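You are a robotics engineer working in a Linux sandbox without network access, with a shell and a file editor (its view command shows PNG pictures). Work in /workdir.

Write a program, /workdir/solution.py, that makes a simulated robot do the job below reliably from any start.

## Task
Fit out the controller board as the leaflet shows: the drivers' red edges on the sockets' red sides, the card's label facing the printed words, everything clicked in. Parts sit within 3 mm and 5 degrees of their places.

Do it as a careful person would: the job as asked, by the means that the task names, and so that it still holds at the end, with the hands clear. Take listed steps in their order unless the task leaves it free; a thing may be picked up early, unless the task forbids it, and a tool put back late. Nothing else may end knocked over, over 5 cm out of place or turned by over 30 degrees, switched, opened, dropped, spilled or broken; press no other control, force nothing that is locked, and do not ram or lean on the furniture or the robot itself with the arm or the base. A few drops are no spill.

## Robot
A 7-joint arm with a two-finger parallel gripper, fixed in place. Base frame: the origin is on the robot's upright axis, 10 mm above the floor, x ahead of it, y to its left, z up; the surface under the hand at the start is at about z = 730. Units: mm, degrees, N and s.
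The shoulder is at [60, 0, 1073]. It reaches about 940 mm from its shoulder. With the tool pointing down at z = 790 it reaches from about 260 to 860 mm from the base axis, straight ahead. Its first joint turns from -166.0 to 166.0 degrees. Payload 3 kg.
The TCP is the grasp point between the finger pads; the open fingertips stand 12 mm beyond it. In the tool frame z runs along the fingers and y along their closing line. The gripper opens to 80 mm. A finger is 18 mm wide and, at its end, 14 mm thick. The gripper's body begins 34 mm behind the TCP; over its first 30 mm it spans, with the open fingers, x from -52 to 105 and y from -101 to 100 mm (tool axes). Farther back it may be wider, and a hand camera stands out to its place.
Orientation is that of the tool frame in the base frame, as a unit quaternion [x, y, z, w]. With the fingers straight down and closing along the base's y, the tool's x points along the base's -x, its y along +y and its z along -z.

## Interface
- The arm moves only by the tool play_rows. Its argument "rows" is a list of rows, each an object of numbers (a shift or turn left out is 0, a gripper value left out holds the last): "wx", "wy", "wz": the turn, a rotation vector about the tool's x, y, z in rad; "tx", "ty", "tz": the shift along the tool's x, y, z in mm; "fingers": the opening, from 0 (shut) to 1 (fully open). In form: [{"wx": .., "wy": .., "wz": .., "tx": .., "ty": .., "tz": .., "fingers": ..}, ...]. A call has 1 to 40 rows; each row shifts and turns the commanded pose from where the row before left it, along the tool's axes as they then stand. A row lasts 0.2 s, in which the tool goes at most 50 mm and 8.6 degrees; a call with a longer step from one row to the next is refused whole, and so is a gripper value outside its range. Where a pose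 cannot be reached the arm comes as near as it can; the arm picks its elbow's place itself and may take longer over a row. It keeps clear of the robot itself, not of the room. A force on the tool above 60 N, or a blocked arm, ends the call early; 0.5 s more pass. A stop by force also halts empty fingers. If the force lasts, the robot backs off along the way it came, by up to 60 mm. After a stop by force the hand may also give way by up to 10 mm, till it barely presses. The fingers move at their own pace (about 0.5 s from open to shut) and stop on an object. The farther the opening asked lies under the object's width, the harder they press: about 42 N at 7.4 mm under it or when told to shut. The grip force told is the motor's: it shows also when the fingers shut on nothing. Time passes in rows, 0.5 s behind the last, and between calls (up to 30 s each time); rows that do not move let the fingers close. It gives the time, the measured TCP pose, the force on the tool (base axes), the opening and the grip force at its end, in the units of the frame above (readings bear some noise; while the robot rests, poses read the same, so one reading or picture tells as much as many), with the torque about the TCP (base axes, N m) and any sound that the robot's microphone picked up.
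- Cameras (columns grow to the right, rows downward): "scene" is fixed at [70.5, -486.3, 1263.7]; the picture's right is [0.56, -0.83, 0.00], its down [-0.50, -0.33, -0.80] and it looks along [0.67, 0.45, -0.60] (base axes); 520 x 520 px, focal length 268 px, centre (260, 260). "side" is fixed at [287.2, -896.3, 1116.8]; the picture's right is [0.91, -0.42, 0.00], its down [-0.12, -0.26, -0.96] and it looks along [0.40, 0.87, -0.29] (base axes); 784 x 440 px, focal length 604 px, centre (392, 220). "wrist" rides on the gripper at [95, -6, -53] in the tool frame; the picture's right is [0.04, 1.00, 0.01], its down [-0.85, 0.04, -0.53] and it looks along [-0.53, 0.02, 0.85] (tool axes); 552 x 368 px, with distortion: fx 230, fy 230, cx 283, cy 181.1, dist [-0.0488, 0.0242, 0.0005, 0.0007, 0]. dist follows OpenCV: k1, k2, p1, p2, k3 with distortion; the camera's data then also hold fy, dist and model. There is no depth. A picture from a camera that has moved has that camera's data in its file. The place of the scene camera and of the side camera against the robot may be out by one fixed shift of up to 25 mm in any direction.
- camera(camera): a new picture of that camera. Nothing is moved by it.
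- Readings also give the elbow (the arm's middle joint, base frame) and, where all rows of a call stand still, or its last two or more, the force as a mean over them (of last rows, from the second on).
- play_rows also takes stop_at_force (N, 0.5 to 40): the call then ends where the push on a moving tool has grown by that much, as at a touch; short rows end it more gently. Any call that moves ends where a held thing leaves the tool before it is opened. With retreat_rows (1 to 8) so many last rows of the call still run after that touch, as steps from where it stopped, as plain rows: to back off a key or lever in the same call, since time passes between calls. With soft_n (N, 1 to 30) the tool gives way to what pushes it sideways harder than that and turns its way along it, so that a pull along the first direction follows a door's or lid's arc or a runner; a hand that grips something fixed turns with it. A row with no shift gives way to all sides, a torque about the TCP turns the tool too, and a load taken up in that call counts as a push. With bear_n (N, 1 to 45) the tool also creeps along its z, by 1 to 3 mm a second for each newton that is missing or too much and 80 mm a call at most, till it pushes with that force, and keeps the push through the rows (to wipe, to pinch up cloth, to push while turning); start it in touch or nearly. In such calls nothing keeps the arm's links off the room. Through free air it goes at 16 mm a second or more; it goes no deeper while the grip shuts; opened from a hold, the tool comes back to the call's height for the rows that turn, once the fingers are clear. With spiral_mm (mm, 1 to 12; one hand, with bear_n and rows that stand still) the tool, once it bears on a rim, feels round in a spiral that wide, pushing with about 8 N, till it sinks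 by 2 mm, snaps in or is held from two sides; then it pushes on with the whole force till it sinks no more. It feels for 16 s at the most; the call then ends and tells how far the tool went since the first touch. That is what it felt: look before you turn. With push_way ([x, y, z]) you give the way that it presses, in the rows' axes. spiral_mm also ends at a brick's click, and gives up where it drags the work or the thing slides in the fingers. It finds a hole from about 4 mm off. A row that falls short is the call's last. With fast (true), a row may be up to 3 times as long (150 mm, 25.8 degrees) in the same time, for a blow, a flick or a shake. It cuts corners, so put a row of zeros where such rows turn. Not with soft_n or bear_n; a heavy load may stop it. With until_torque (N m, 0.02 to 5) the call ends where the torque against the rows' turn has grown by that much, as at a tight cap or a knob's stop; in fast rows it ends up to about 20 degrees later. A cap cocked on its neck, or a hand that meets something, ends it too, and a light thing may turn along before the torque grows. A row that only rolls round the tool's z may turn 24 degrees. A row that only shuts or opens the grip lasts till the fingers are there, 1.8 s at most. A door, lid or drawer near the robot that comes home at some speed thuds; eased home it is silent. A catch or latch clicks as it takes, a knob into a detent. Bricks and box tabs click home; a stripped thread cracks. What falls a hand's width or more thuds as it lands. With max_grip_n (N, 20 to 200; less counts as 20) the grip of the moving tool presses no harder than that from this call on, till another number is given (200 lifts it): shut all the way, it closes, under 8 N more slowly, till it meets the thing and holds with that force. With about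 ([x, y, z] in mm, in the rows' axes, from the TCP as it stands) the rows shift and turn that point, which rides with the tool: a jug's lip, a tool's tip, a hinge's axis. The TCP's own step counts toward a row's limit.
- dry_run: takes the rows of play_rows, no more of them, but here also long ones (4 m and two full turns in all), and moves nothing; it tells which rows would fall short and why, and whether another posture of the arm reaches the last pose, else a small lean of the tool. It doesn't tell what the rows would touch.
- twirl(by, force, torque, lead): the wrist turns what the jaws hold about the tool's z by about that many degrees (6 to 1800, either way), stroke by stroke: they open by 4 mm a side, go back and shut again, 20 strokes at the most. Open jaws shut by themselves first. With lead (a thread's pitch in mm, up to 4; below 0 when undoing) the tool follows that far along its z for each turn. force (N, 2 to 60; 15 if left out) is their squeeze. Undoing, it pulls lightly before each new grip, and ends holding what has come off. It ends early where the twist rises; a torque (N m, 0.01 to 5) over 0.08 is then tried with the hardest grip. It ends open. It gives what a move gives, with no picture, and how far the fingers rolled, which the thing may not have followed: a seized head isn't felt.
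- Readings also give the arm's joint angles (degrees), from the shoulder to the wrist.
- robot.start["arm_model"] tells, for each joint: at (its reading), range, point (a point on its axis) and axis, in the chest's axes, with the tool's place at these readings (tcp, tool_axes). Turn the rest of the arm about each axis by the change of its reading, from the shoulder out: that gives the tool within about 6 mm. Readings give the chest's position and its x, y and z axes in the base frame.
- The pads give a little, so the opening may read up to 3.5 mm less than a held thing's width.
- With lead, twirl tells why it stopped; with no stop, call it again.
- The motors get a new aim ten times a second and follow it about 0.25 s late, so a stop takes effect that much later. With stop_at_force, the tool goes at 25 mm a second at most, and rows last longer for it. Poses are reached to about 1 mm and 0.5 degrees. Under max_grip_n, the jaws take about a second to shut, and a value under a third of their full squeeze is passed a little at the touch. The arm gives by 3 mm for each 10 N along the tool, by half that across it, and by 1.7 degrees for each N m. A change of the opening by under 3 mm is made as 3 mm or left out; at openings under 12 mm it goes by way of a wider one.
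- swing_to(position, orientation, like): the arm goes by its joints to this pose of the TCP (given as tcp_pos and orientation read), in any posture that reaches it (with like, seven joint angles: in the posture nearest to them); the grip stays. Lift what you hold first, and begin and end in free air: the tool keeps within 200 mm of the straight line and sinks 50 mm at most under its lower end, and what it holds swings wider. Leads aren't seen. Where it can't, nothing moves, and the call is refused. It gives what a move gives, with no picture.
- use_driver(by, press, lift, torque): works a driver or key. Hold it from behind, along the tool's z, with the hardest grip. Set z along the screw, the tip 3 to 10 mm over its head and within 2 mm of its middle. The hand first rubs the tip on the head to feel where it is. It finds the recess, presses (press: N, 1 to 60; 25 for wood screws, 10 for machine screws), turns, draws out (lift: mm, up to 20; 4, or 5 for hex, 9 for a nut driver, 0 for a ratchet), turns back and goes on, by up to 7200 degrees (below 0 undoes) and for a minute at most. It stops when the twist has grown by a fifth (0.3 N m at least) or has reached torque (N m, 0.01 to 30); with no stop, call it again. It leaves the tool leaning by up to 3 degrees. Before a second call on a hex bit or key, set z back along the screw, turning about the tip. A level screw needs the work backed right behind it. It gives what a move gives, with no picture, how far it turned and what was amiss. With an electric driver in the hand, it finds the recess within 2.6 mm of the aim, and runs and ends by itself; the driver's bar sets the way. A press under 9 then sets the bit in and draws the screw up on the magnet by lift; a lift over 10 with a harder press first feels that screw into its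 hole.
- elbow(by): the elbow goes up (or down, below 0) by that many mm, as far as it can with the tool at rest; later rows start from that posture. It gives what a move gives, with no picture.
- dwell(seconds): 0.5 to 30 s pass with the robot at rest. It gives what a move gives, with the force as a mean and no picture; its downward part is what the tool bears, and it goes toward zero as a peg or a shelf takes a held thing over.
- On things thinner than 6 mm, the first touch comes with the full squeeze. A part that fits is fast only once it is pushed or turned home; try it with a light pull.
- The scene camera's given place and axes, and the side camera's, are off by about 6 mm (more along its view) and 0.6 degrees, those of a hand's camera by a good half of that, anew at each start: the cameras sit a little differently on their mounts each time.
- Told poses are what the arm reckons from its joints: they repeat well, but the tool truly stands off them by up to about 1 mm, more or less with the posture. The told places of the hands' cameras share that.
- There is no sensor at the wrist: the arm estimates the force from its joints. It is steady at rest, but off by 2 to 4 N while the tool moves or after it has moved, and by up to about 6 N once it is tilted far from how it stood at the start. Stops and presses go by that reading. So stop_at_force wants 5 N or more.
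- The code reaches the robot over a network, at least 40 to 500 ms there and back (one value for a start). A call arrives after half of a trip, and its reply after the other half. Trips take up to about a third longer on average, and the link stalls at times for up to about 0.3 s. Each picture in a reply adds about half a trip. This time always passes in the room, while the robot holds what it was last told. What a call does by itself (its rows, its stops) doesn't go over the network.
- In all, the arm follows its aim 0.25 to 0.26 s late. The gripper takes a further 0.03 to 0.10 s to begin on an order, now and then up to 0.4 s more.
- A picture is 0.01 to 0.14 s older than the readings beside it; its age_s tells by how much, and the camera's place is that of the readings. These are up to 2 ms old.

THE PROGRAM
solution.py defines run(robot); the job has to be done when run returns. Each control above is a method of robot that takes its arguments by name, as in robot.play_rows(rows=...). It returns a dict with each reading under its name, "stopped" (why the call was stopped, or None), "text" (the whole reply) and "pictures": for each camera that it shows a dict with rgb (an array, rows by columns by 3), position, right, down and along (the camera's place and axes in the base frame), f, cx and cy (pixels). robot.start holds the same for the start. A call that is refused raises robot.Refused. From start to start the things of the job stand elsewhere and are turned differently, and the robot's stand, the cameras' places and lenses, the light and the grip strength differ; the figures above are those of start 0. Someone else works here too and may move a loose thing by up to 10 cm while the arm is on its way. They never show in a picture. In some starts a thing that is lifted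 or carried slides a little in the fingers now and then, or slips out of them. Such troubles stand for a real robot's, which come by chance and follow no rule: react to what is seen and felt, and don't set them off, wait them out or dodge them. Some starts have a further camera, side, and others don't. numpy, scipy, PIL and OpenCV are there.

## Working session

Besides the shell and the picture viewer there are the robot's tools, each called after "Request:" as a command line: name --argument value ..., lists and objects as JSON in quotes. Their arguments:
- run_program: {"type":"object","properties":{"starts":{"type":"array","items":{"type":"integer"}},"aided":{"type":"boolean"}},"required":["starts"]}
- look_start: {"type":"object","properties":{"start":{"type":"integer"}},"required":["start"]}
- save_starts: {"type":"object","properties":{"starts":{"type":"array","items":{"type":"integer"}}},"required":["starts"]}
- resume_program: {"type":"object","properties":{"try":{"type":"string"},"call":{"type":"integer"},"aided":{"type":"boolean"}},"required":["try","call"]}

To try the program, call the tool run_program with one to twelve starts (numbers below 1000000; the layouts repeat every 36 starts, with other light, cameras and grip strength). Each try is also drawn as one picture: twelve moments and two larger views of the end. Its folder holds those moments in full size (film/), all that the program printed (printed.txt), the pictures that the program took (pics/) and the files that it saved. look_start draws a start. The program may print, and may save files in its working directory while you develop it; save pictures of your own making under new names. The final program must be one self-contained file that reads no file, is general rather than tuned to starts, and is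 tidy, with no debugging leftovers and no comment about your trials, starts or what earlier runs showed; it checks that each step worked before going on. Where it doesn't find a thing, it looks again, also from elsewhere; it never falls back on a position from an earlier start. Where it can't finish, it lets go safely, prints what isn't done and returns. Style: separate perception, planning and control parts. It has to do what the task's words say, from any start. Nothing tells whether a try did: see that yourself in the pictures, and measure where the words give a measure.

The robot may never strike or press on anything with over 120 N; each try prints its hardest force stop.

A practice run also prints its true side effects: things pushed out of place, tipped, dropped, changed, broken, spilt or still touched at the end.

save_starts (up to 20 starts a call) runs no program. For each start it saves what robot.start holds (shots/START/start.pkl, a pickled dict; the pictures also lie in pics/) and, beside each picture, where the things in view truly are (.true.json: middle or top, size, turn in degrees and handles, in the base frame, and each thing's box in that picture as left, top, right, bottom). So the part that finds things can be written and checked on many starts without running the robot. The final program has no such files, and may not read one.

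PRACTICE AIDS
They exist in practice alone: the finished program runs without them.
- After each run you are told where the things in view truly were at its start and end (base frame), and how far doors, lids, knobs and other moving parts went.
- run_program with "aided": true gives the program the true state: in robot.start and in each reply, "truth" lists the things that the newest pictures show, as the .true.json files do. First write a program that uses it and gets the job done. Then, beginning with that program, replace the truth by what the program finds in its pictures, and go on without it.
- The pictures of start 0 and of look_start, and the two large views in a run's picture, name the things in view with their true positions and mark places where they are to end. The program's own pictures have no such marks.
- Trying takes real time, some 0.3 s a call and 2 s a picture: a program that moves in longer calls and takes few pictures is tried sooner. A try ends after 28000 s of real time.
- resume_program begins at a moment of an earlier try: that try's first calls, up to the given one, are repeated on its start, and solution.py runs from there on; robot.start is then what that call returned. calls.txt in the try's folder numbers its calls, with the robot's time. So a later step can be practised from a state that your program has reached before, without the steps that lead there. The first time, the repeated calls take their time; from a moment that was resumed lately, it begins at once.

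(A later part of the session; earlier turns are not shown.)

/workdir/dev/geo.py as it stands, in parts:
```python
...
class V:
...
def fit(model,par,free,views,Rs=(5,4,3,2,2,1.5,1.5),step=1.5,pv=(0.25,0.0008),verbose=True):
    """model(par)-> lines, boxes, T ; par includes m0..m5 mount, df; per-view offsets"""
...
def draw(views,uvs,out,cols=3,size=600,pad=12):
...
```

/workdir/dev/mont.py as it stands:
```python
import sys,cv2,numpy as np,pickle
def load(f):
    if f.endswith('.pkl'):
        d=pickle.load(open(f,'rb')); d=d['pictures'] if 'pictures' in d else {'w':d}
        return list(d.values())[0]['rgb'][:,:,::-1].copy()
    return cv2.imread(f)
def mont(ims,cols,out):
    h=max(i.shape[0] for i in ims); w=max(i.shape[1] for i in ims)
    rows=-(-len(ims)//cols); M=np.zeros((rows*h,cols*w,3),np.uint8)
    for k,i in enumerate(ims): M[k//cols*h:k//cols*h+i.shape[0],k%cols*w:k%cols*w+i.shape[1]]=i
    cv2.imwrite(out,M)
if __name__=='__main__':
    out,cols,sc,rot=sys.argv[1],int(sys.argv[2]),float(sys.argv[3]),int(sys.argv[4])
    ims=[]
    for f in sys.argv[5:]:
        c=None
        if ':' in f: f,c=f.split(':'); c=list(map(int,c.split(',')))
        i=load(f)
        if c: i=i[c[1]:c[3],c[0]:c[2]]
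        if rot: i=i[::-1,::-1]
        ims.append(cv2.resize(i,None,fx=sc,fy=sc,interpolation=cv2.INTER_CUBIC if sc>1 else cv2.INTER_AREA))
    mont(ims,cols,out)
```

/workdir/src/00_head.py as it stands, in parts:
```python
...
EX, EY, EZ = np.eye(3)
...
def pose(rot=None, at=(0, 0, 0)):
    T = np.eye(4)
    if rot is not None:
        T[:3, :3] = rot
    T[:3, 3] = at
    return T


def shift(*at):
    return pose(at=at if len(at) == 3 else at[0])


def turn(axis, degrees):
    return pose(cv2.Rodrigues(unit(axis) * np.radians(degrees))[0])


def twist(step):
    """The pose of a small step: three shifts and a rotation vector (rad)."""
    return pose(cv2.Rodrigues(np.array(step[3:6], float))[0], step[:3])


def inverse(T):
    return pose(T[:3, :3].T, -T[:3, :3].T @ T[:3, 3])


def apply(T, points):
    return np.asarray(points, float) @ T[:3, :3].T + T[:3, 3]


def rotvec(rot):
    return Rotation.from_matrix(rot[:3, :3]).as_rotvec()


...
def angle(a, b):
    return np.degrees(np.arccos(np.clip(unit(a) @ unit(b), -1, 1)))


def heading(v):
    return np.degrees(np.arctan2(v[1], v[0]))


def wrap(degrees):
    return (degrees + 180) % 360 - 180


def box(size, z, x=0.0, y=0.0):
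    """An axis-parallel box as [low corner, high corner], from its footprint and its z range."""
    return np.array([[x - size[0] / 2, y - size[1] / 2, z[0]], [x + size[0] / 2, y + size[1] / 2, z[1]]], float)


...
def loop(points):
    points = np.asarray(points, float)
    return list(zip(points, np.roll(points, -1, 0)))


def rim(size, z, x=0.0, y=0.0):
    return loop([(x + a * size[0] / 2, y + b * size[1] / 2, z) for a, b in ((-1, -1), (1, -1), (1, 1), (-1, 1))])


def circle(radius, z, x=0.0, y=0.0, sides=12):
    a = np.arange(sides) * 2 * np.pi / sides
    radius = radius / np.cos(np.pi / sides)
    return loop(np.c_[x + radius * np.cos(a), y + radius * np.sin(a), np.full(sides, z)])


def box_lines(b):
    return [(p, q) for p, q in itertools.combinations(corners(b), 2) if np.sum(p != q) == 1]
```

View /tmp/a.png

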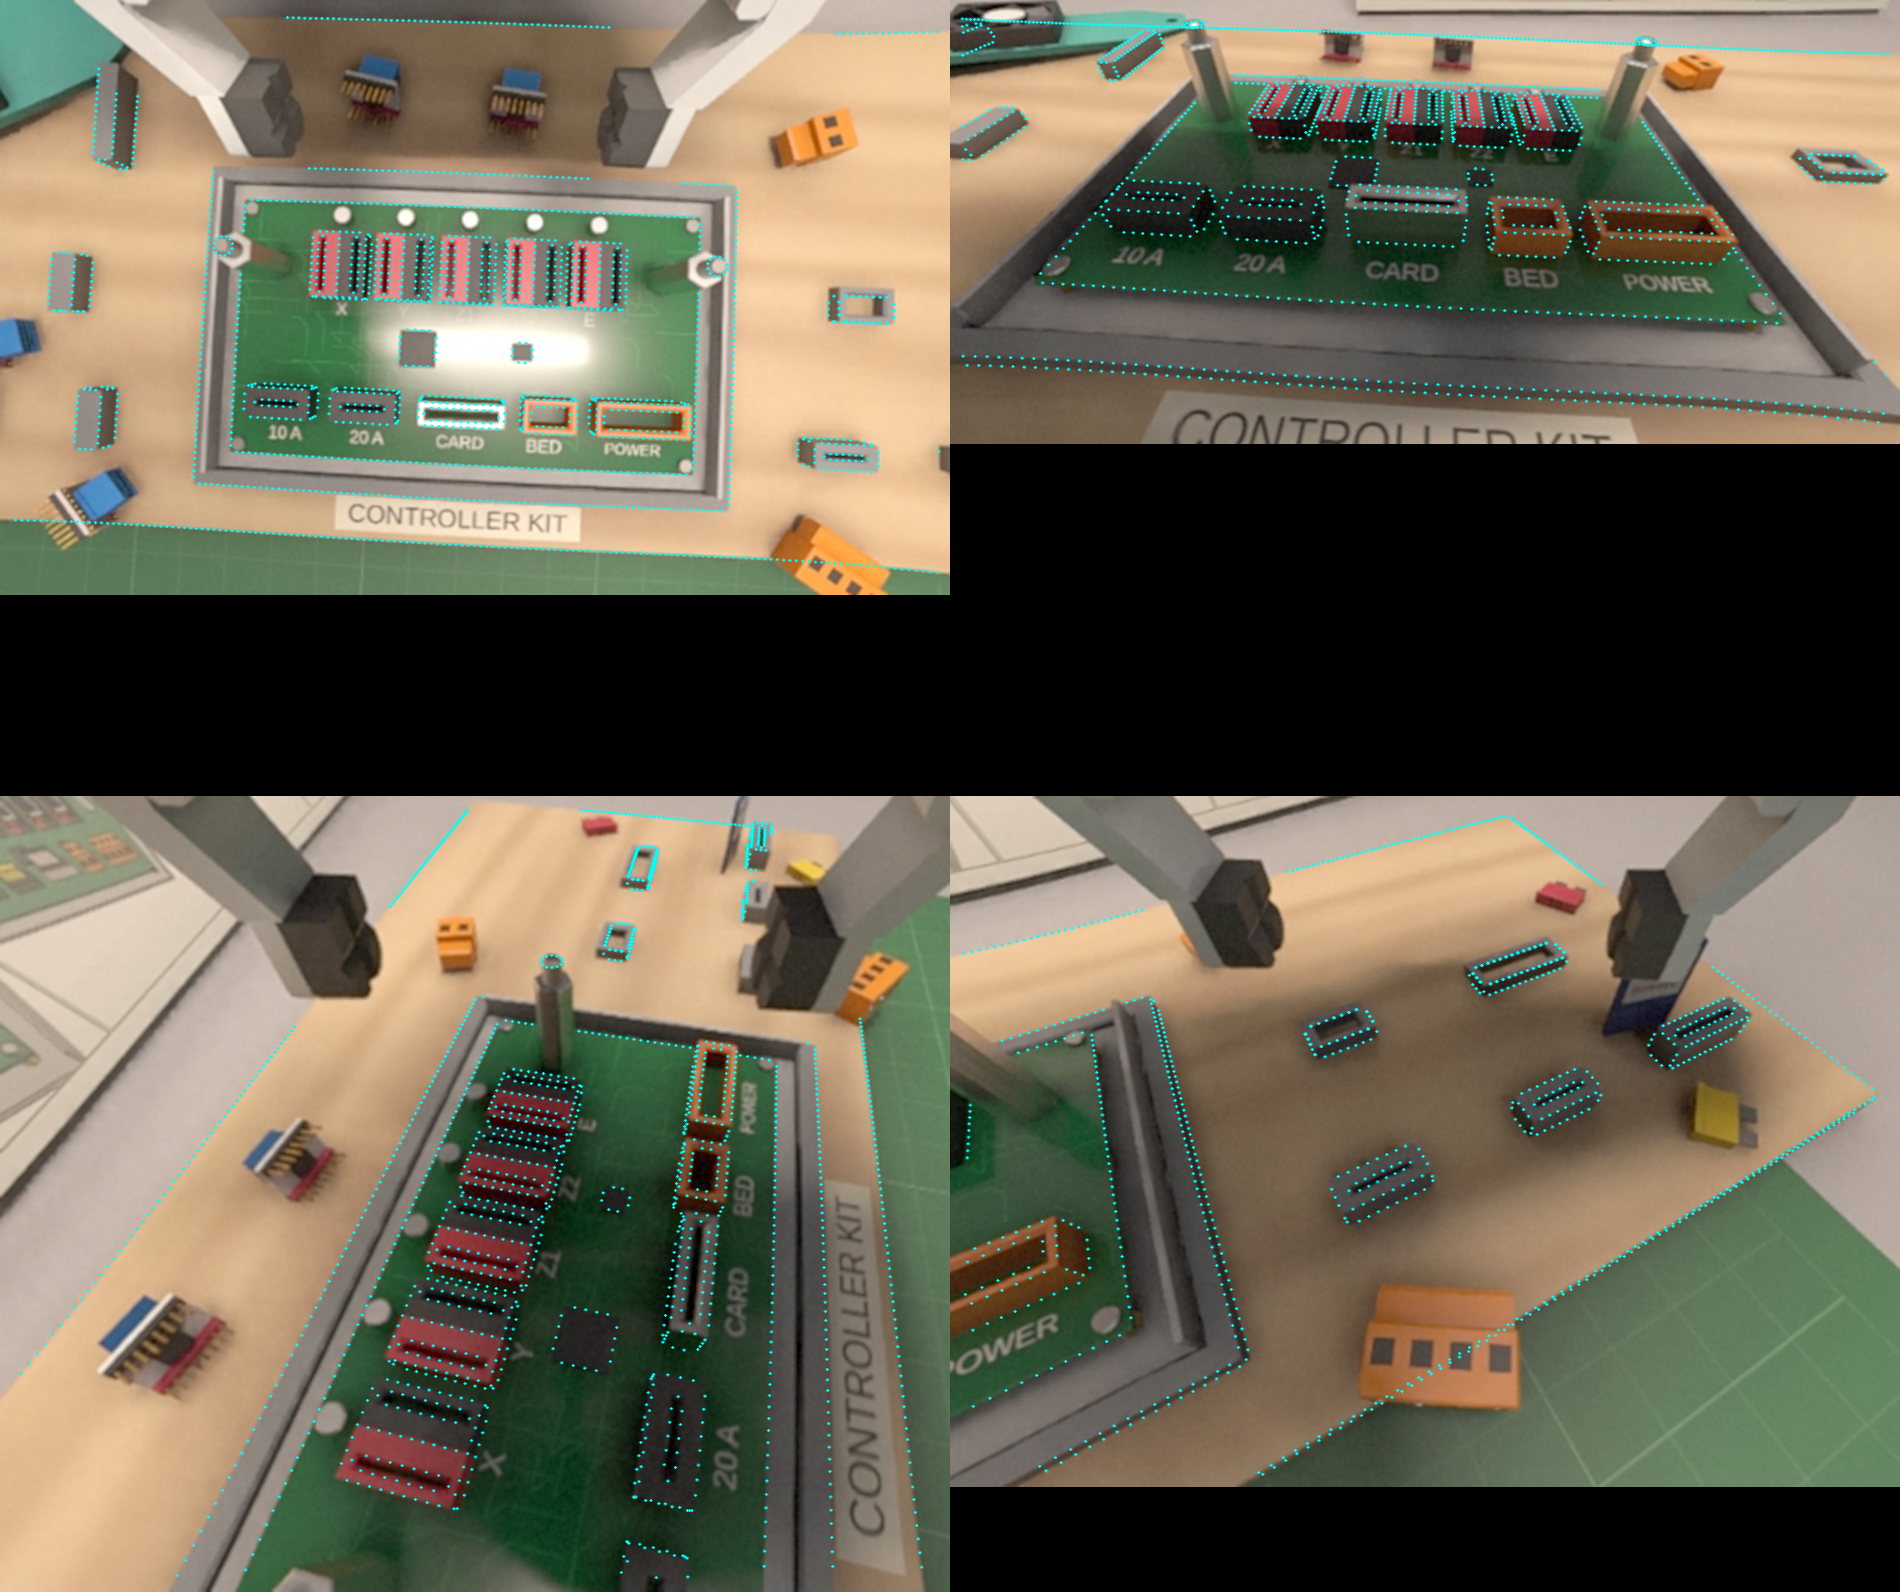

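```bash
cd /workdir/dev; cat > fit_parts.py <<'E'
from geo import *
import fit_board as fb, sys, os
R='../runs/007_start0/'
bp=pickle.load(open('board.pkl','rb'))
names='d0 d1 d2 d3 d4 d5 l0 b0 b8 b9 b4 b5 b6 p0 p1 p2 p3 r0 n1 b1 b3'.split()
if not os.path.exists('views.pkl'):
    views={n:V(R+n+'.pkl') for n in names}; views['left']=V('../runs/004_start0/left.pkl'); views['right']=V('../runs/004_start0/right.pkl')
    p={k:v for k,v in bp.items() if k[0]!='v'}; p.update(jd=14.4,jwall=2.5)
    p,_=fit(fb.model,p,['jd','jwall','jw','jW','jy'],list(views.values()),Rs=(3,2,2,1.5),step=2.5)
    for i,v in enumerate(views.values()):
        v.told=v.told@twist([p[f'm{j}']*(1 if j<3 else .01) for j in range(6)])@twist([p[f'v{i}_{j}']*(1 if j<3 else .01) for j in range(6)])
    pickle.dump(views,open('views.pkl','wb'))
views=pickle.load(open('views.pkl','rb'))
S=0.994
def run(shape,dims,T0,vs,out,fixed=(),Rs=(8,6,5,4,3)):
    def model(p):
        g=type('o',(),p); B,L=shape(g)
        return [(a*S,b*S) for a,b in L],[b*S for b in B],T0@twist([p[f'o{j}']*(1 if j<3 else .1) for j in range(6)])
    p=dict(dims,df=0,**{f'{c}{j}':0. for j in range(6) for c in 'mo'}); o=[f'o{j}' for j in range(6)]; vs=[views[n] for n in vs.split()]
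    p,uv=fit(model,p,o,vs,Rs=Rs,pv=None,step=0.8,verbose=False)
    p,uv=fit(model,p,o+[k for k in dims if k not in fixed],vs,Rs=(6,5,4,3,3,2,2,1.5),pv=(0.05,0.0002),step=0.8)
    T=model(p)[2]; print(T, 'tilt',angle(T[:3,2],EZ))
    draw(vs,uv,out,4,440)
def solids(*B): return list(B),[l for b in B for l in box_lines(b)]
def face(lines,y): return [(np.array([a[0],y,a[1]]),np.array([b[0],y,b[1]])) for a,b in lines]
def driver(g):
    B,L=solids(box((g.pw,g.pd),(0,g.pt)),box((g.hw,g.hd),(g.pt,g.hz)),box((g.rw,g.rd),(-g.rt,0),-6.35),box((g.rw,g.rd),(-g.rt,0),6.35))
    return B,L
run(driver,dict(pw=15.2,pd=20.3,pt=1.6,hw=9,hd=14,hz=12.5,rw=2.5,rd=20.3,rt=2.5),shift(533,21,747.5)@turn(EZ,-44)@turn(EY,104)@turn(EZ,180)@shift(0,0,-2),'d0 d1 l0 left b0 d2','/tmp/a1.png')
def plug(g):
    B,L=solids(box((g.w,g.d),(0,g.h)),box((g.nw,g.nd),(-g.nh,0),0,g.ny))
    for i in range(4): L+=face(rim((g.hw,g.hh),0,(i-1.5)*g.pitch,g.hz),-g.d/2-0.1)
    return B,L
run(plug,dict(w=30,d=13,h=14,nw=28,nd=7,nh=8,ny=0,hw=4,hh=4.5,pitch=7.5,hz=5),shift(552,-268,746)@turn(EZ,-116)@turn(EX,90)@turn(EZ,180)@shift(0,0,-3),'p0 p1 p2 p3 r0','/tmp/a2.png')
def fuse(g):
    return solids(box((g.w,g.d),(0,g.h)),*[box((g.bw,g.bd),(-g.bh,0),s*g.bx) for s in(-1,1)])
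run(fuse,dict(w=19,d=5,h=12.3,bw=5.2,bd=0.8,bh=6.5,bx=4.65),shift(576,-366,742.3)@turn(EZ,138)@turn(EX,88)@shift(0,0,-3),'p0 p1 r0 right p3','/tmp/a3.png',('bd',))
E
python3 fit_parts.py; python3 -c "
import cv2,numpy as np
cv2.imwrite('/tmp/a.png',np.vstack([cv2.imread(f'/tmp/a{i}.png')[:440,:1760] for i in (1,2,3)]))"
```

```text
n 17045 med 0.1742134107227233
jd=14.31 jwall=2.42 jw=21.28 jW=36.33 jy=16.73
view offs rms [0.12 0.12 0.14 0.04 0.03 0.05]
n 874 med 0.1447960542485512
o0=-0.78 o1=-0.04 o2=-0.63 o3=0.00 o4=0.07 o5=-0.03 pw=15.19 pd=20.42 pt=1.70 hw=8.83 hd=13.76 hz=14.43 rw=2.25 rd=20.30 rt=2.37
view offs rms [0.02 0.01 0.01 0.   0.   0.  ]
[[  0.17  -0.69   0.7  531.06]
 [ -0.16  -0.72  -0.67  22.93]
 [  0.97   0.    -0.24 747.38]
 [  0.     0.     0.     1.  ]] tilt 103.59729338251401
n 1163 med 0.22719728100240758
o0=0.18 o1=-0.21 o2=-0.29 o3=0.05 o4=0.06 o5=-0.02 w=29.79 d=12.61 h=13.63 nw=29.20 nd=5.84 nh=8.13 ny=0.19 hw=4.35 hh=4.95 pitch=7.56 hz=5.43
view offs rms [0.04 0.02 0.01 0.   0.   0.  ]
[[   0.44   -0.     -0.9   555.04]
 [   0.9     0.      0.44 -269.28]
 [   0.     -1.      0.    746.21]
 [   0.      0.      0.      1.  ]] tilt 89.73494026250019
n 484 med 0.18045683567362825
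o0=0.34 o1=-0.46 o2=0.37 o3=-0.17 o4=0.07 o5=-0.07 w=17.73 d=4.31 h=12.32 bw=5.34 bh=6.11 bx=4.61
view offs rms [0.01 0.01 0.   0.   0.   0.  ]
[[  -0.75   -0.04    0.66  574.  ]
 [   0.66   -0.03    0.75 -367.71]
 [  -0.01    1.      0.05  741.75]
 [   0.      0.      0.      1.  ]] tilt 87.00250773176984
```

View /tmp/a.png

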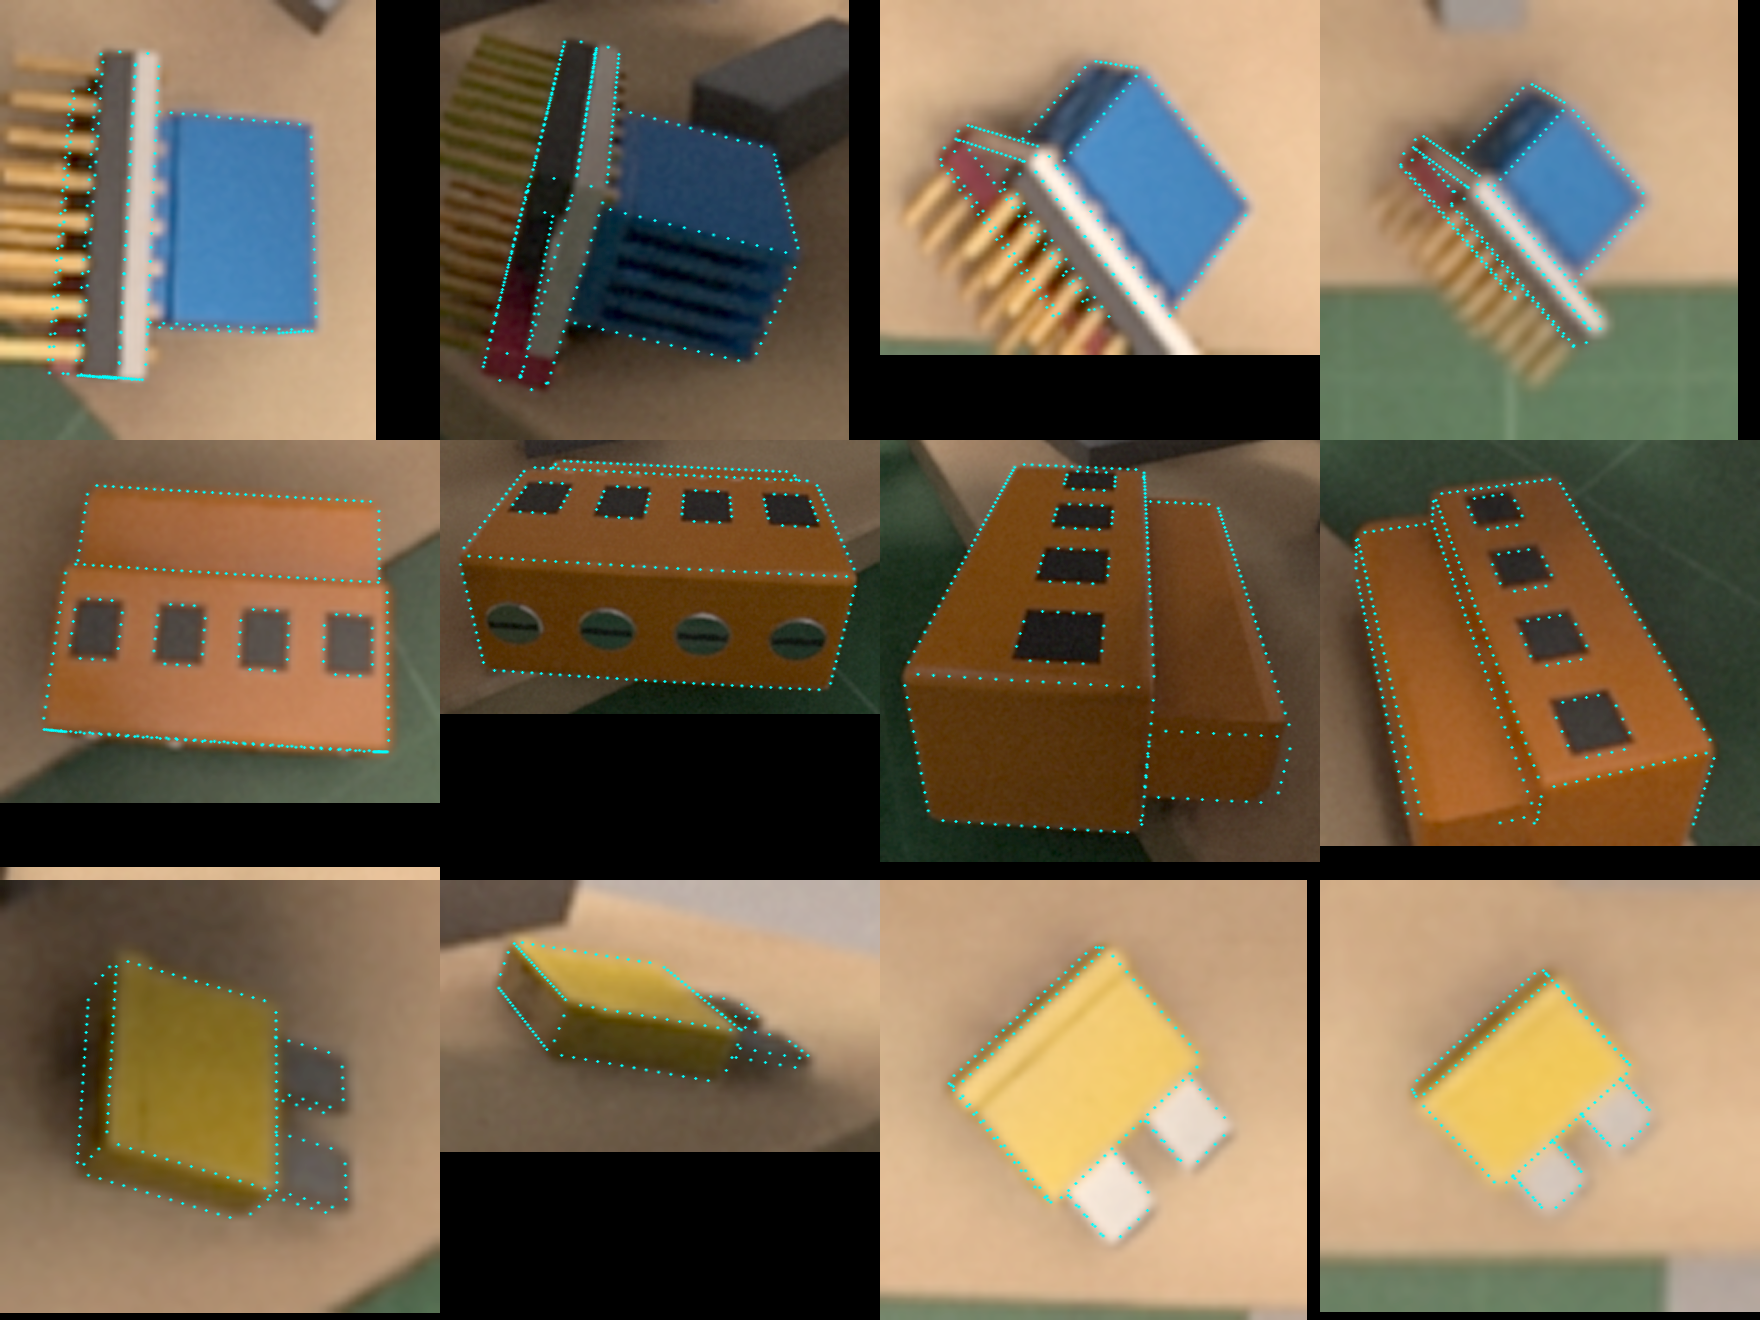

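```bash
cd /workdir/dev; python3 - <<'E'
s=open('fit_parts.py').read()
s=s[:s.index('def driver(g)')]+'''
def fan(g):
    B,L=solids(box((g.fw,g.fw),(0,g.fh)))
    o=[(g.l/2,g.e/2),(g.m/2,g.w/2),(-g.m/2,g.w/2),(-g.l/2,g.e/2),(-g.l/2,-g.e/2),(-g.m/2,-g.w/2),(g.m/2,-g.w/2),(g.l/2,-g.e/2)]
    L+=loop([(x,y,0) for x,y in o])+loop([(x,y,-g.t) for x,y in o])
    for f in np.linspace(0,1,12): B.append(box((g.m+f*(g.l-g.m),g.w+f*(g.e-g.w)),(-g.t,0)))
    for s in(-1,1): L+=circle(g.r,0,s*g.hx)
    L+=circle(g.hub,g.hubz,sides=24)
    return B,L
run(fan,dict(fw=40,fh=10,l=164,e=20,m=110,w=44,t=4,r=3.4,hx=74,hub=9,hubz=10),shift(689,107,751)@turn(EZ,129)@turn(EX,-4)@turn(EY,2),'l0 left d0 d1 d4 b1 d2','/tmp/a1.png',Rs=(12,10,8,8,6,5,4,3))
def card(g):
    B,L=solids(box((g.w,g.d),(0,g.h)))
    L+=face(rim((g.lw,g.lh),0,0,g.lz),-g.d/2-0.1)
    return B,L
run(card,dict(w=24,d=2.1,h=32,lw=19,lh=18,lz=21),shift(618,-364,739.7)@turn(EZ,-97),'p1 p3 n1 r0 right p0','/tmp/a2.png')
def fuse(g):
    return solids(box((g.w,g.d),(0,g.h)),box((g.cw,g.cd),(g.h,g.ch)),*[box((g.bw,g.bd),(-g.bh,0),s*g.bx) for s in(-1,1)])
run(fuse,dict(w=17.7,d=4.3,h=10,ch=12.3,cw=19.1,cd=5.1,bw=5.2,bd=0.8,bh=6.5,bx=4.65),shift(576,-366,742.3)@turn(EZ,138)@turn(EX,88)@shift(0,0,-3),'p0 p1 r0 p3 right','/tmp/a3.png',('bd',))
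'''
open('fit_parts2.py','w').write(s)
E
python3 fit_parts2.py; python3 -c "
import cv2,numpy as np
cv2.imwrite('/tmp/a.png',np.vstack([cv2.imread(f'/tmp/a{i}.png')[:440 if i>1 else 700,:1760] for i in (1,2)]))"
```

```text
n 3045 med 0.1153482744987219
o0=0.08 o1=0.62 o2=-0.48 o3=0.18 o4=-1.15 o5=-0.07 fw=39.83 fh=9.95 l=163.94 e=19.79 m=111.74 w=44.19 t=4.00 r=3.00 hx=74.07 hub=7.80 hubz=9.87
view offs rms [0.01 0.02 0.01 0.01 0.   0.  ]
[[ -0.63  -0.78   0.01 688.51]
 [  0.78  -0.62  -0.09 106.68]
 [  0.08  -0.05   1.   750.47]
 [  0.     0.     0.     1.  ]] tilt 5.4633465489282065
n 822 med 0.10881947995829325
o0=0.18 o1=0.51 o2=0.71 o3=0.05 o4=-0.02 o5=0.09 w=23.76 d=2.07 h=31.57 lw=19.96 lh=16.35 lz=21.80
view offs rms [0.01 0.01 0.   0.   0.   0.  ]
[[  -0.11    0.99   -0.    618.48]
 [  -0.99   -0.11    0.   -364.24]
 [   0.      0.01    1.    740.41]
 [   0.      0.      0.      1.  ]] tilt 0.33538052704250554
n 713 med 0.16276042790372405
o0=0.36 o1=-0.34 o2=0.35 o3=-0.03 o4=0.05 o5=-0.09 w=17.63 d=4.15 h=12.23 ch=12.23 cw=18.53 cd=4.75 bw=5.32 bh=5.98 bx=4.60
view offs rms [0.02 0.03 0.01 0.01 0.   0.  ]
[[  -0.75   -0.03    0.66  573.97]
 [   0.67   -0.02    0.75 -367.72]
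 [  -0.01    1.      0.04  741.87]
 [   0.      0.      0.      1.  ]] tilt 87.85039821277059
```

View /tmp/a.png

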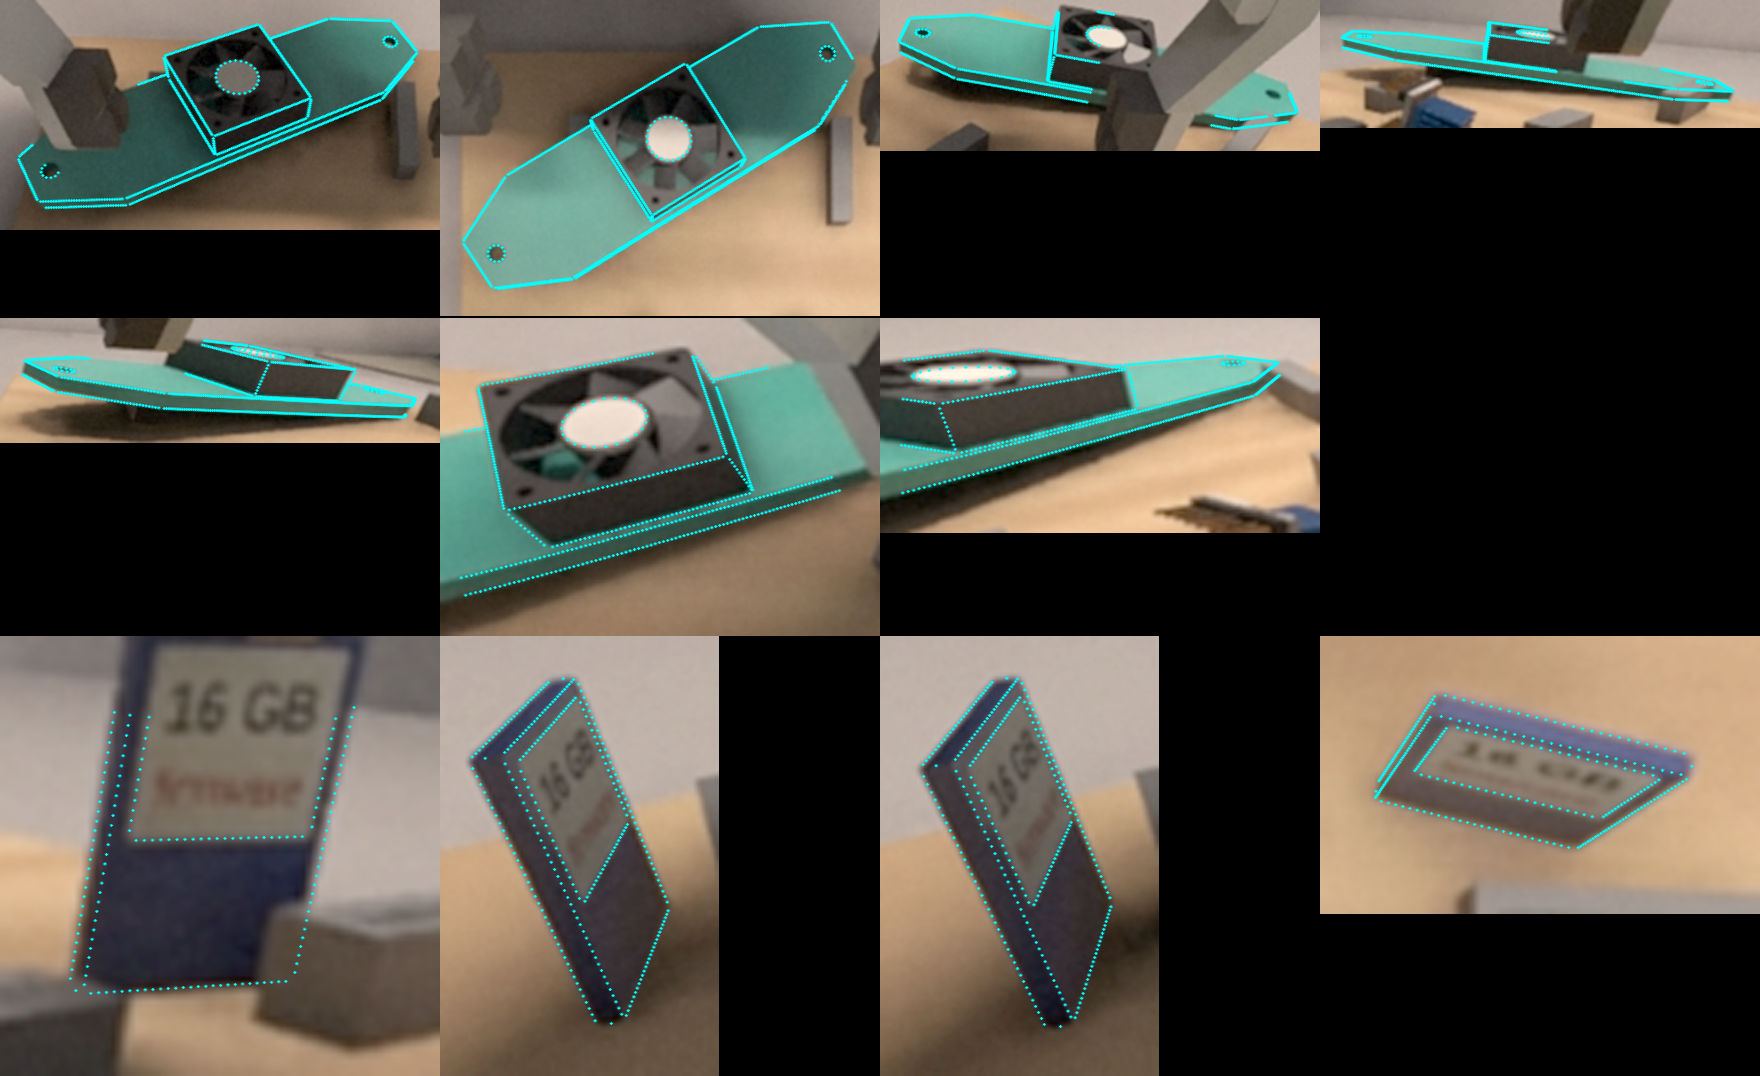

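```bash
cd /workdir; cat > dev/base1.py <<'E'
import pickle,time
np.set_printoptions(precision=2,suppress=True,linewidth=200)
DOWN=pose(np.diag([-1.,1,-1]))
def hand(at,yaw,tilt=0): return shift(at)@turn(EZ,yaw)@DOWN@turn(EY,-tilt)
def hyaw(T):
    az=heading(T[:3,3]-[60,0,0]); return az+45+wrap(heading(T[:3,1])-90-az-45)
class Arm:
    def __init__(s,robot):
        s.r=robot; s.take(robot.start); s.aim=s.T.copy()
    def take(s,o):
        s.o=o; s.T=pose(Rotation.from_quat(o['orientation']).as_matrix(),o['tcp_pos']); s.F=np.array(o['wrist_force']); return o
    def path(s,A,B,step=40,deg=7):
        ya,yb=hyaw(A),hyaw(B); a=turn(EZ,-ya)[:3,:3]@A[:3,:3]; b=turn(EZ,-yb)[:3,:3]@B[:3,:3]; w=rotvec(a.T@b)
        n=max(1,int(np.ceil(max(np.linalg.norm(B[:3,3]-A[:3,3])/step,np.hypot(yb-ya,np.degrees(np.linalg.norm(w)))/deg))))
        return [pose(turn(EZ,ya+(yb-ya)*f)[:3,:3]@a@cv2.Rodrigues(w*f)[0],A[:3,3]+f*(B[:3,3]-A[:3,3])) for f in np.arange(1,n+1)/n]
    def go(s,*Ts,step=40,fingers=None,tag='',still=0,**k):
        ps=[s.aim]
        for T in Ts: ps+=s.path(ps[-1],T,step)
        ps+=[ps[-1]]*still
        rows=[dict(zip('tx ty tz wx wy wz'.split(),[*(D:=inverse(A)@B)[:3,3],*rotvec(D)])) for A,B in zip(ps,ps[1:])]
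        if fingers is not None: rows[0]['fingers']=fingers/80
        for i in range(0,len(rows),40): o=s.take(s.r.play_rows(rows=rows[i:i+40],**k))
        s.aim=ps[-1].copy(); s.log(tag)
        if o['stopped'] or 'bear_n' in k: s.aim[2,3]=s.T[2,3]
        return o
    def log(s,tag):
        o=s.o; ex=[l for l in o['text'].split('\n') if l.split(':')[0] not in ('t','tcp_pos','orientation','wrist_force','wrist_torque','width','gripper_force','joint angles','elbow','chest position','chest axes') and not l.startswith('joints allow')]
        print(tag,o['t'],'z',o['tcp_pos'][2],'err',s.T[:3,3]-s.aim[:3,3],np.degrees(rotvec(s.T@inverse(s.aim))),'F',o['wrist_force'],'w',o['width'],o['gripper_force'],[e[:90] for e in ex] or '')
    def grip(s,w,tag='grip',**k):
        s.take(s.r.play_rows(rows=[dict(fingers=w/80)],**k)); s.log(tag)
    def shot(s,name,cam='wrist'):
        o=s.r.camera(camera=cam)
        pickle.dump(dict(o,arm=(s.T[:3,3],s.T[:3,:3])),open(name+'.pkl','wb'))
        return o
def up(T,h): return shift(0,0,h)@T
S=0.994; BOARD=shift(620.32,-115.92,739.71)@turn(EZ,-84.36)
def W(*p): return apply(BOARD,np.array(p)*S)
def truth(o,name):
    for t in o['truth'] if isinstance(o['truth'],list) else o['truth']['things']:
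        if name in t['name']: print('   TRUE',t['name'],t['centre'],t.get('yaw'),t.get('tilt'),t.get('foot_top_z'))
E
cat src/00_head.py dev/base1.py > solution.py; cat >> solution.py <<'E'
def run(robot):
    a=Arm(robot)
    T=hand([560,-150,830],6); a.go(T,tag='a')
    for i in range(2): a.go(T,tag='same')
    for d in [0.2]*4+[-0.2]*4+[0.5,0.5,-0.5,-0.5,2,-2]:
        T=shift(d,d,0)@T; a.go(T,tag=f'step{d}')
    a.go(up(T,10),T,tag='updown');a.go(up(T,10),T,tag='updown')
    a.go(up(T,10),T,step=3,tag='slow');a.go(up(T,10),T,step=3,tag='slow')
    # card
    G=hand([618.48,-364.24,739.7+32+1],83.6)
    a.go(up(G,40),fingers=14,tag='pre'); a.go(G,step=10,tag='down'); a.shot('c0')
    a.grip(0); a.go(up(G,55),tag='lift'); truth(a.shot('c1'),'card')
    I=hand(W(0,-28,22.6)+[0,0,33],95.64)
    a.go(up(I,32),up(I,3),step=25,tag='over'); truth(a.shot('c2'),'card')
    for h in np.arange(1,-24,-1.5):
        a.go(up(I,h),tag=f'h{h}')
        if a.F[2]>40: break
    truth(a.shot('c3'),'card')
    a.go(up(I,-13),tag='relax'); a.grip(12); a.go(up(I,30)); truth(a.shot('c4'),'card')
E
```

```text
(no output)
```

Request:
run_program --starts '[0]' --aided true

```text
start 0: the program ran to its end; ended at 61 s after 51 calls; force stops 0; side effects: none; picture: runs/008_start0/film.png
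truly, at the start (base frame, mm): stepper driver middle [590.0, 72.0, 747.0], turned -66.0 degrees; stepper driver middle [533.0, 21.0, 747.0], turned -44.0 degrees; stepper driver middle [541.0, 166.0, 747.0], turned -162.0 degrees; stepper driver middle [713.0, -66.0, 747.0], turned -6.0 degrees; stepper driver middle [715.0, -123.0, 747.0], turned -1.0 degrees; red fuse middle [697.0, -383.0, 742.0], turned -145.0 degrees; yellow fuse middle [576.0, -366.0, 742.0], turned 138.0 degrees; memory card middle [618.0, -364.0, 755.0], turned -97.0 degrees; two-way terminal plug middle [716.0, -242.0, 746.0], turned 22.0 degrees; four-way terminal plug middle [552.0, -268.0, 746.0], turned -116.0 degrees; fan bracket middle [689.0, 107.0, 753.0], turned 129.0 degrees; controller board middle [620.0, -116.0, 763.0], turned -84.0 degrees; controller kit board middle [644.0, -113.0, 740.0], turned -84.0 degrees
truly, at the end (base frame, mm): stepper driver middle [590.0, 72.0, 747.0], turned -66.0 degrees; stepper driver middle [533.0, 21.0, 747.0], turned -44.0 degrees; stepper driver middle [541.0, 166.0, 747.0], turned -162.0 degrees; stepper driver middle [713.0, -66.0, 747.0], turned -6.0 degrees; stepper driver middle [715.0, -123.0, 747.0], turned -1.0 degrees; red fuse middle [697.0, -383.0, 742.0], turned -145.0 degrees; yellow fuse middle [576.0, -366.0, 742.0], turned 138.0 degrees; memory card middle [592.0, -118.0, 765.0], turned -84.0 degrees; two-way terminal plug middle [716.0, -242.0, 746.0], turned 22.0 degrees; four-way terminal plug middle [552.0, -268.0, 746.0], turned -116.0 degrees; fan bracket middle [689.0, 106.0, 753.0], turned 129.0 degrees; controller board middle [620.0, -116.0, 763.0], turned -84.0 degrees; controller kit board middle [644.0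, -113.0, 740.0], turned -84.0 degrees; controller leaflet middle [936.0, -234.0, 863.0], turned -77.0 degrees
8] F [-0.3, 0.8, 0.9] w 13.9 0.0 
grip 33.9 z 773.2 err [-0.18  0.04  0.5 ] [-0.25 -0.07  0.08] F [-0.4, 0.8, 0.6] w 1.2 42.2 ['mean force: [-0.4, 0.81, 0.58]']
lift 35.1 z 828.3 err [-0.08 -0.06  0.6 ] [-0.25 -0.07  0.08] F [0.7, 0.9, -0.3] w 1.2 41.3 
   TRUE memory card [619.0, -364.0, 811.0] -96.0 0 [795.0, 827.0]
over 38.8 z 798.3 err [0.08 0.26 0.13] [ 0.08  0.08 -0.13] F [-1.1, 0.2, 0.4] w 1.2 42.1 
   TRUE memory card [593.0, -118.0, 781.0] -84.0 0 [765.0, 797.0]
h1.0 40.3 z 796.2 err [0.38 0.26 0.03] [ 0.08  0.08 -0.13] F [-1.3, 0.2, 0.7] w 1.2 41.7 
h-0.5 41.3 z 794.9 err [0.58 0.36 0.23] [ 0.08  0.08 -0.13] F [-1.0, 0.4, 1.5] w 1.2 42.1 
h-2.0 42.3 z 793.4 err [-0.02  0.06  0.23] [ 0.08  0.08 -0.13] F [-0.7, 0.6, 1.7] w 1.2 42.2 
h-3.5 43.3 z 792.6 err [0.28 0.16 0.93] [ 0.08  0.08 -0.13] F [-0.6, 0.4, 2.1] w 1.2 42.1 
h-5.0 44.3 z 790.8 err [0.08 0.16 0.63] [ 0.08  0.08 -0.13] F [-0.5, 0.5, 4.6] w 1.2 42.4 
h-6.5 45.4 z 788.9 err [0.08 0.26 0.23] [ 0.08  0.08 -0.13] F [-0.3, 0.2, 3.3] w 1.2 41.9 
h-8.0 46.5 z 788.5 err [0.08 0.26 1.33] [ 0.08  0.08 -0.13] F [-1.1, 0.3, 4.4] w 1.2 42.2 
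h-9.5 47.5 z 787.5 err [0.28 0.26 1.83] [ 0.08  0.08 -0.13] F [-1.4, 0.0, 5.9] w 1.2 41.9 
h-11.0 48.5 z 786.6 err [0.28 0.16 2.43] [ 0.08  0.08 -0.13] F [-1.6, 0.0, 6.3] w 1.2 42.1 
h-12.5 49.6 z 786.4 err [0.18 0.16 3.73] [ 0.16  0.01 -0.05] F [-0.5, 1.1, 8.4] w 1.2 42.0 
h-14.0 50.6 z 783.1 err [0.38 0.16 1.93] [ 0.08  0.08 -0.13] F [-1.9, 0.0, 7.1] w 1.2 42.2 ['heard: snap']
h-15.5 51.6 z 782.6 err [0.38 0.16 2.93] [ 0.16  0.01 -0.05] F [0.0, 1.4, 7.1] w 1.2 41.9 
h-17.0 52.7 z 782.3 err [0.48 0.26 4.13] [-0.01  0.16 -0.13] F [-2.9, 0.6, 11.0] w 1.2 41.6 
h-18.5 53.7 z 782.3 err [0.48 0.26 5.63] [ 0.    0.   -0.13] F [-2.2, 1.7, 12.7] w 1.2 41.8 
h-20.0 54.7 z 782.3 err [0.68 0.16 7.13] [-0.16 -0.01 -0.13] F [-3.7, 2.1, 17.3] w 1.2 42.3 
h-21.5 55.7 z 782.2 err [0.68 0.16 8.53] [-0.08 -0.08 -0.13] F [-3.5, 0.4, 19.2] w 1.2 42.3 
h-23.0 56.7 z 782.2 err [ 0.78  0.16 10.03] [-0.08 -0.08 -0.13] F [-5.3, 0.8, 23.8] w 1.2 42.5 
   TRUE memory card [593.0, -119.0, 765.0] -84.0 1 [749.0, 781.0]
relax 58.2 z 782.4 err [-0.32  0.36  0.23] [-0.01  0.16 -0.13] F [1.6, -0.5, 2.2] w 1.2 42.2 
grip 59.3 z 782.3 err [-0.52  0.36  0.13] [-0.01  0.16 -0.13] F [0.3, -0.4, 1.4] w 12.2 0.0 ['mean force: [0.61, -0.34, 1.55]']
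 60.5 z 825.3 err [-0.62 -0.04  0.13] [ 0.    0.   -0.13] F [-0.8, 1.3, -0.2] w 12.2 0.2 
   TRUE memory card [592.0, -118.0, 765.0] -84.0 0 [749.0, 781.0]
```

```bash
cd /workdir; R=$(ls -d runs/* | tail -1); head -32 $R/printed.txt; python3 dev/mont.py /tmp/a.png 3 1 1 $R/c?.pkl
```

```text
a 1.9 z 829.3 err [ 0.  -0.2 -0.7] [ 0.23  0.01 -0.16] F [0.2, 0.3, 0.0] w 80.0 0.1 
same 2.9 z 829.6 err [-0.2  0.3 -0.4] [ 0.13 -0.22 -0.04] F [0.5, -0.1, 0.4] w 80.0 0.1 ['mean force: [0.4, -0.1, 0.3]']
same 3.9 z 829.6 err [-0.3  0.2 -0.4] [ 0.12 -0.11 -0.04] F [0.3, -0.1, 0.6] w 80.0 0.1 ['mean force: [0.37, -0.11, 0.31]']
step0.2 5.0 z 829.6 err [-0.4  0.  -0.4] [ 0.12 -0.11 -0.04] F [0.4, -0.2, 0.2] w 80.0 0.0 
step0.2 6.8 z 829.9 err [-0.3  0.1 -0.1] [ 0.12 -0.11 -0.04] F [1.0, 0.1, -0.2] w 80.0 0.0 
step0.2 8.6 z 830.0 err [-0.5 -0.1  0. ] [ 0.12 -0.11 -0.04] F [1.0, 0.2, -0.2] w 80.0 0.1 
step0.2 9.6 z 829.8 err [ 0.1  0.4 -0.2] [ 0.12 -0.11 -0.04] F [0.7, -0.1, -0.3] w 80.0 0.1 
step-0.2 10.7 z 829.9 err [ 0.2  0.5 -0.1] [ 0.12 -0.11 -0.04] F [0.5, -0.2, -0.2] w 80.0 0.0 
step-0.2 11.8 z 830.1 err [-0.5  0.2  0.1] [ 0.13 -0.22 -0.04] F [1.2, 0.5, -0.4] w 80.0 0.1 
step-0.2 12.8 z 830.0 err [-0.2  0.4  0. ] [ 0.12 -0.11 -0.04] F [1.1, 0.5, -0.3] w 80.0 0.1 
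step-0.2 13.8 z 830.1 err [0.  0.6 0.1] [ 0.12 -0.11 -0.04] F [1.3, 0.6, -0.3] w 80.0 0.0 
step0.5 14.9 z 830.1 err [-0.5  0.1  0.1] [ 0.12 -0.11 -0.04] F [1.2, 0.5, -0.3] w 80.0 0.2 
step0.5 15.9 z 829.9 err [ 0.1  0.4 -0.1] [ 0.12 -0.11 -0.04] F [0.6, -0.2, -0.3] w 80.0 0.1 
step-0.5 16.9 z 830.0 err [-0.6 -0.2  0. ] [ 0.13 -0.22 -0.04] F [1.5, 0.1, -0.2] w 80.0 0.0 
step-0.5 17.9 z 830.0 err [-0.1  0.3  0. ] [ 0.12 -0.11 -0.04] F [1.4, 0.2, -0.1] w 80.0 0.0 
step2 18.9 z 829.7 err [-0.3 -0.4 -0.3] [ 0.12 -0.11 -0.04] F [1.2, -0.3, 0.0] w 80.0 0.0 
step-2 20.0 z 830.1 err [-0.2  0.5  0.1] [ 0.13 -0.22 -0.04] F [2.0, 0.4, -0.5] w 80.0 0.1 
updown 21.2 z 830.3 err [0.2 0.4 0.3] [ 0.23 -0.1  -0.04] F [1.7, -0.5, 1.1] w 80.0 0.1 
updown 22.5 z 829.7 err [-0.4  0.3 -0.3] [ 0.23 -0.1  -0.04] F [0.8, -0.7, 1.6] w 80.0 0.1 
slow 24.9 z 830.1 err [-0.2  0.   0.1] [ 0.23 -0.1  -0.04] F [1.3, 0.8, 0.7] w 80.0 0.1 
slow 27.3 z 830.4 err [-0.2  0.1  0.4] [ 0.23 -0.1  -0.04] F [0.4, 0.7, -0.6] w 80.0 0.1 
pre 30.6 z 813.6 err [ 0.32 -0.06  0.9 ] [-0.09 -0.08  0.32] F [-0.4, 0.9, -1.1] w 13.9 0.1 
down 32.2 z 773.2 err [-0.08 -0.16  0.5 ] [-0.25 -0.07  0.08] F [-0.3, 0.8, 0.9] w 13.9 0.0 
grip 33.9 z 773.2 err [-0.18  0.04  0.5 ] [-0.25 -0.07  0.08] F [-0.4, 0.8, 0.6] w 1.2 42.2 ['mean force: [-0.4, 0.81, 0.58]']
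lift 35.1 z 828.3 err [-0.08 -0.06  0.6 ] [-0.25 -0.07  0.08] F [0.7, 0.9, -0.3] w 1.2 41.3 
   TRUE memory card [619.0, -364.0, 811.0] -96.0 0 [795.0, 827.0]
over 38.8 z 798.3 err [0.08 0.26 0.13] [ 0.08  0.08 -0.13] F [-1.1, 0.2, 0.4] w 1.2 42.1 
   TRUE memory card [593.0, -118.0, 781.0] -84.0 0 [765.0, 797.0]
h1.0 40.3 z 796.2 err [0.38 0.26 0.03] [ 0.08  0.08 -0.13] F [-1.3, 0.2, 0.7] w 1.2 41.7 
h-0.5 41.3 z 794.9 err [0.58 0.36 0.23] [ 0.08  0.08 -0.13] F [-1.0, 0.4, 1.5] w 1.2 42.1 
h-2.0 42.3 z 793.4 err [-0.02  0.06  0.23] [ 0.08  0.08 -0.13] F [-0.7, 0.6, 1.7] w 1.2 42.2 
h-3.5 43.3 z 792.6 err [0.28 0.16 0.93] [ 0.08  0.08 -0.13] F [-0.6, 0.4, 2.1] w 1.2 42.1 
```

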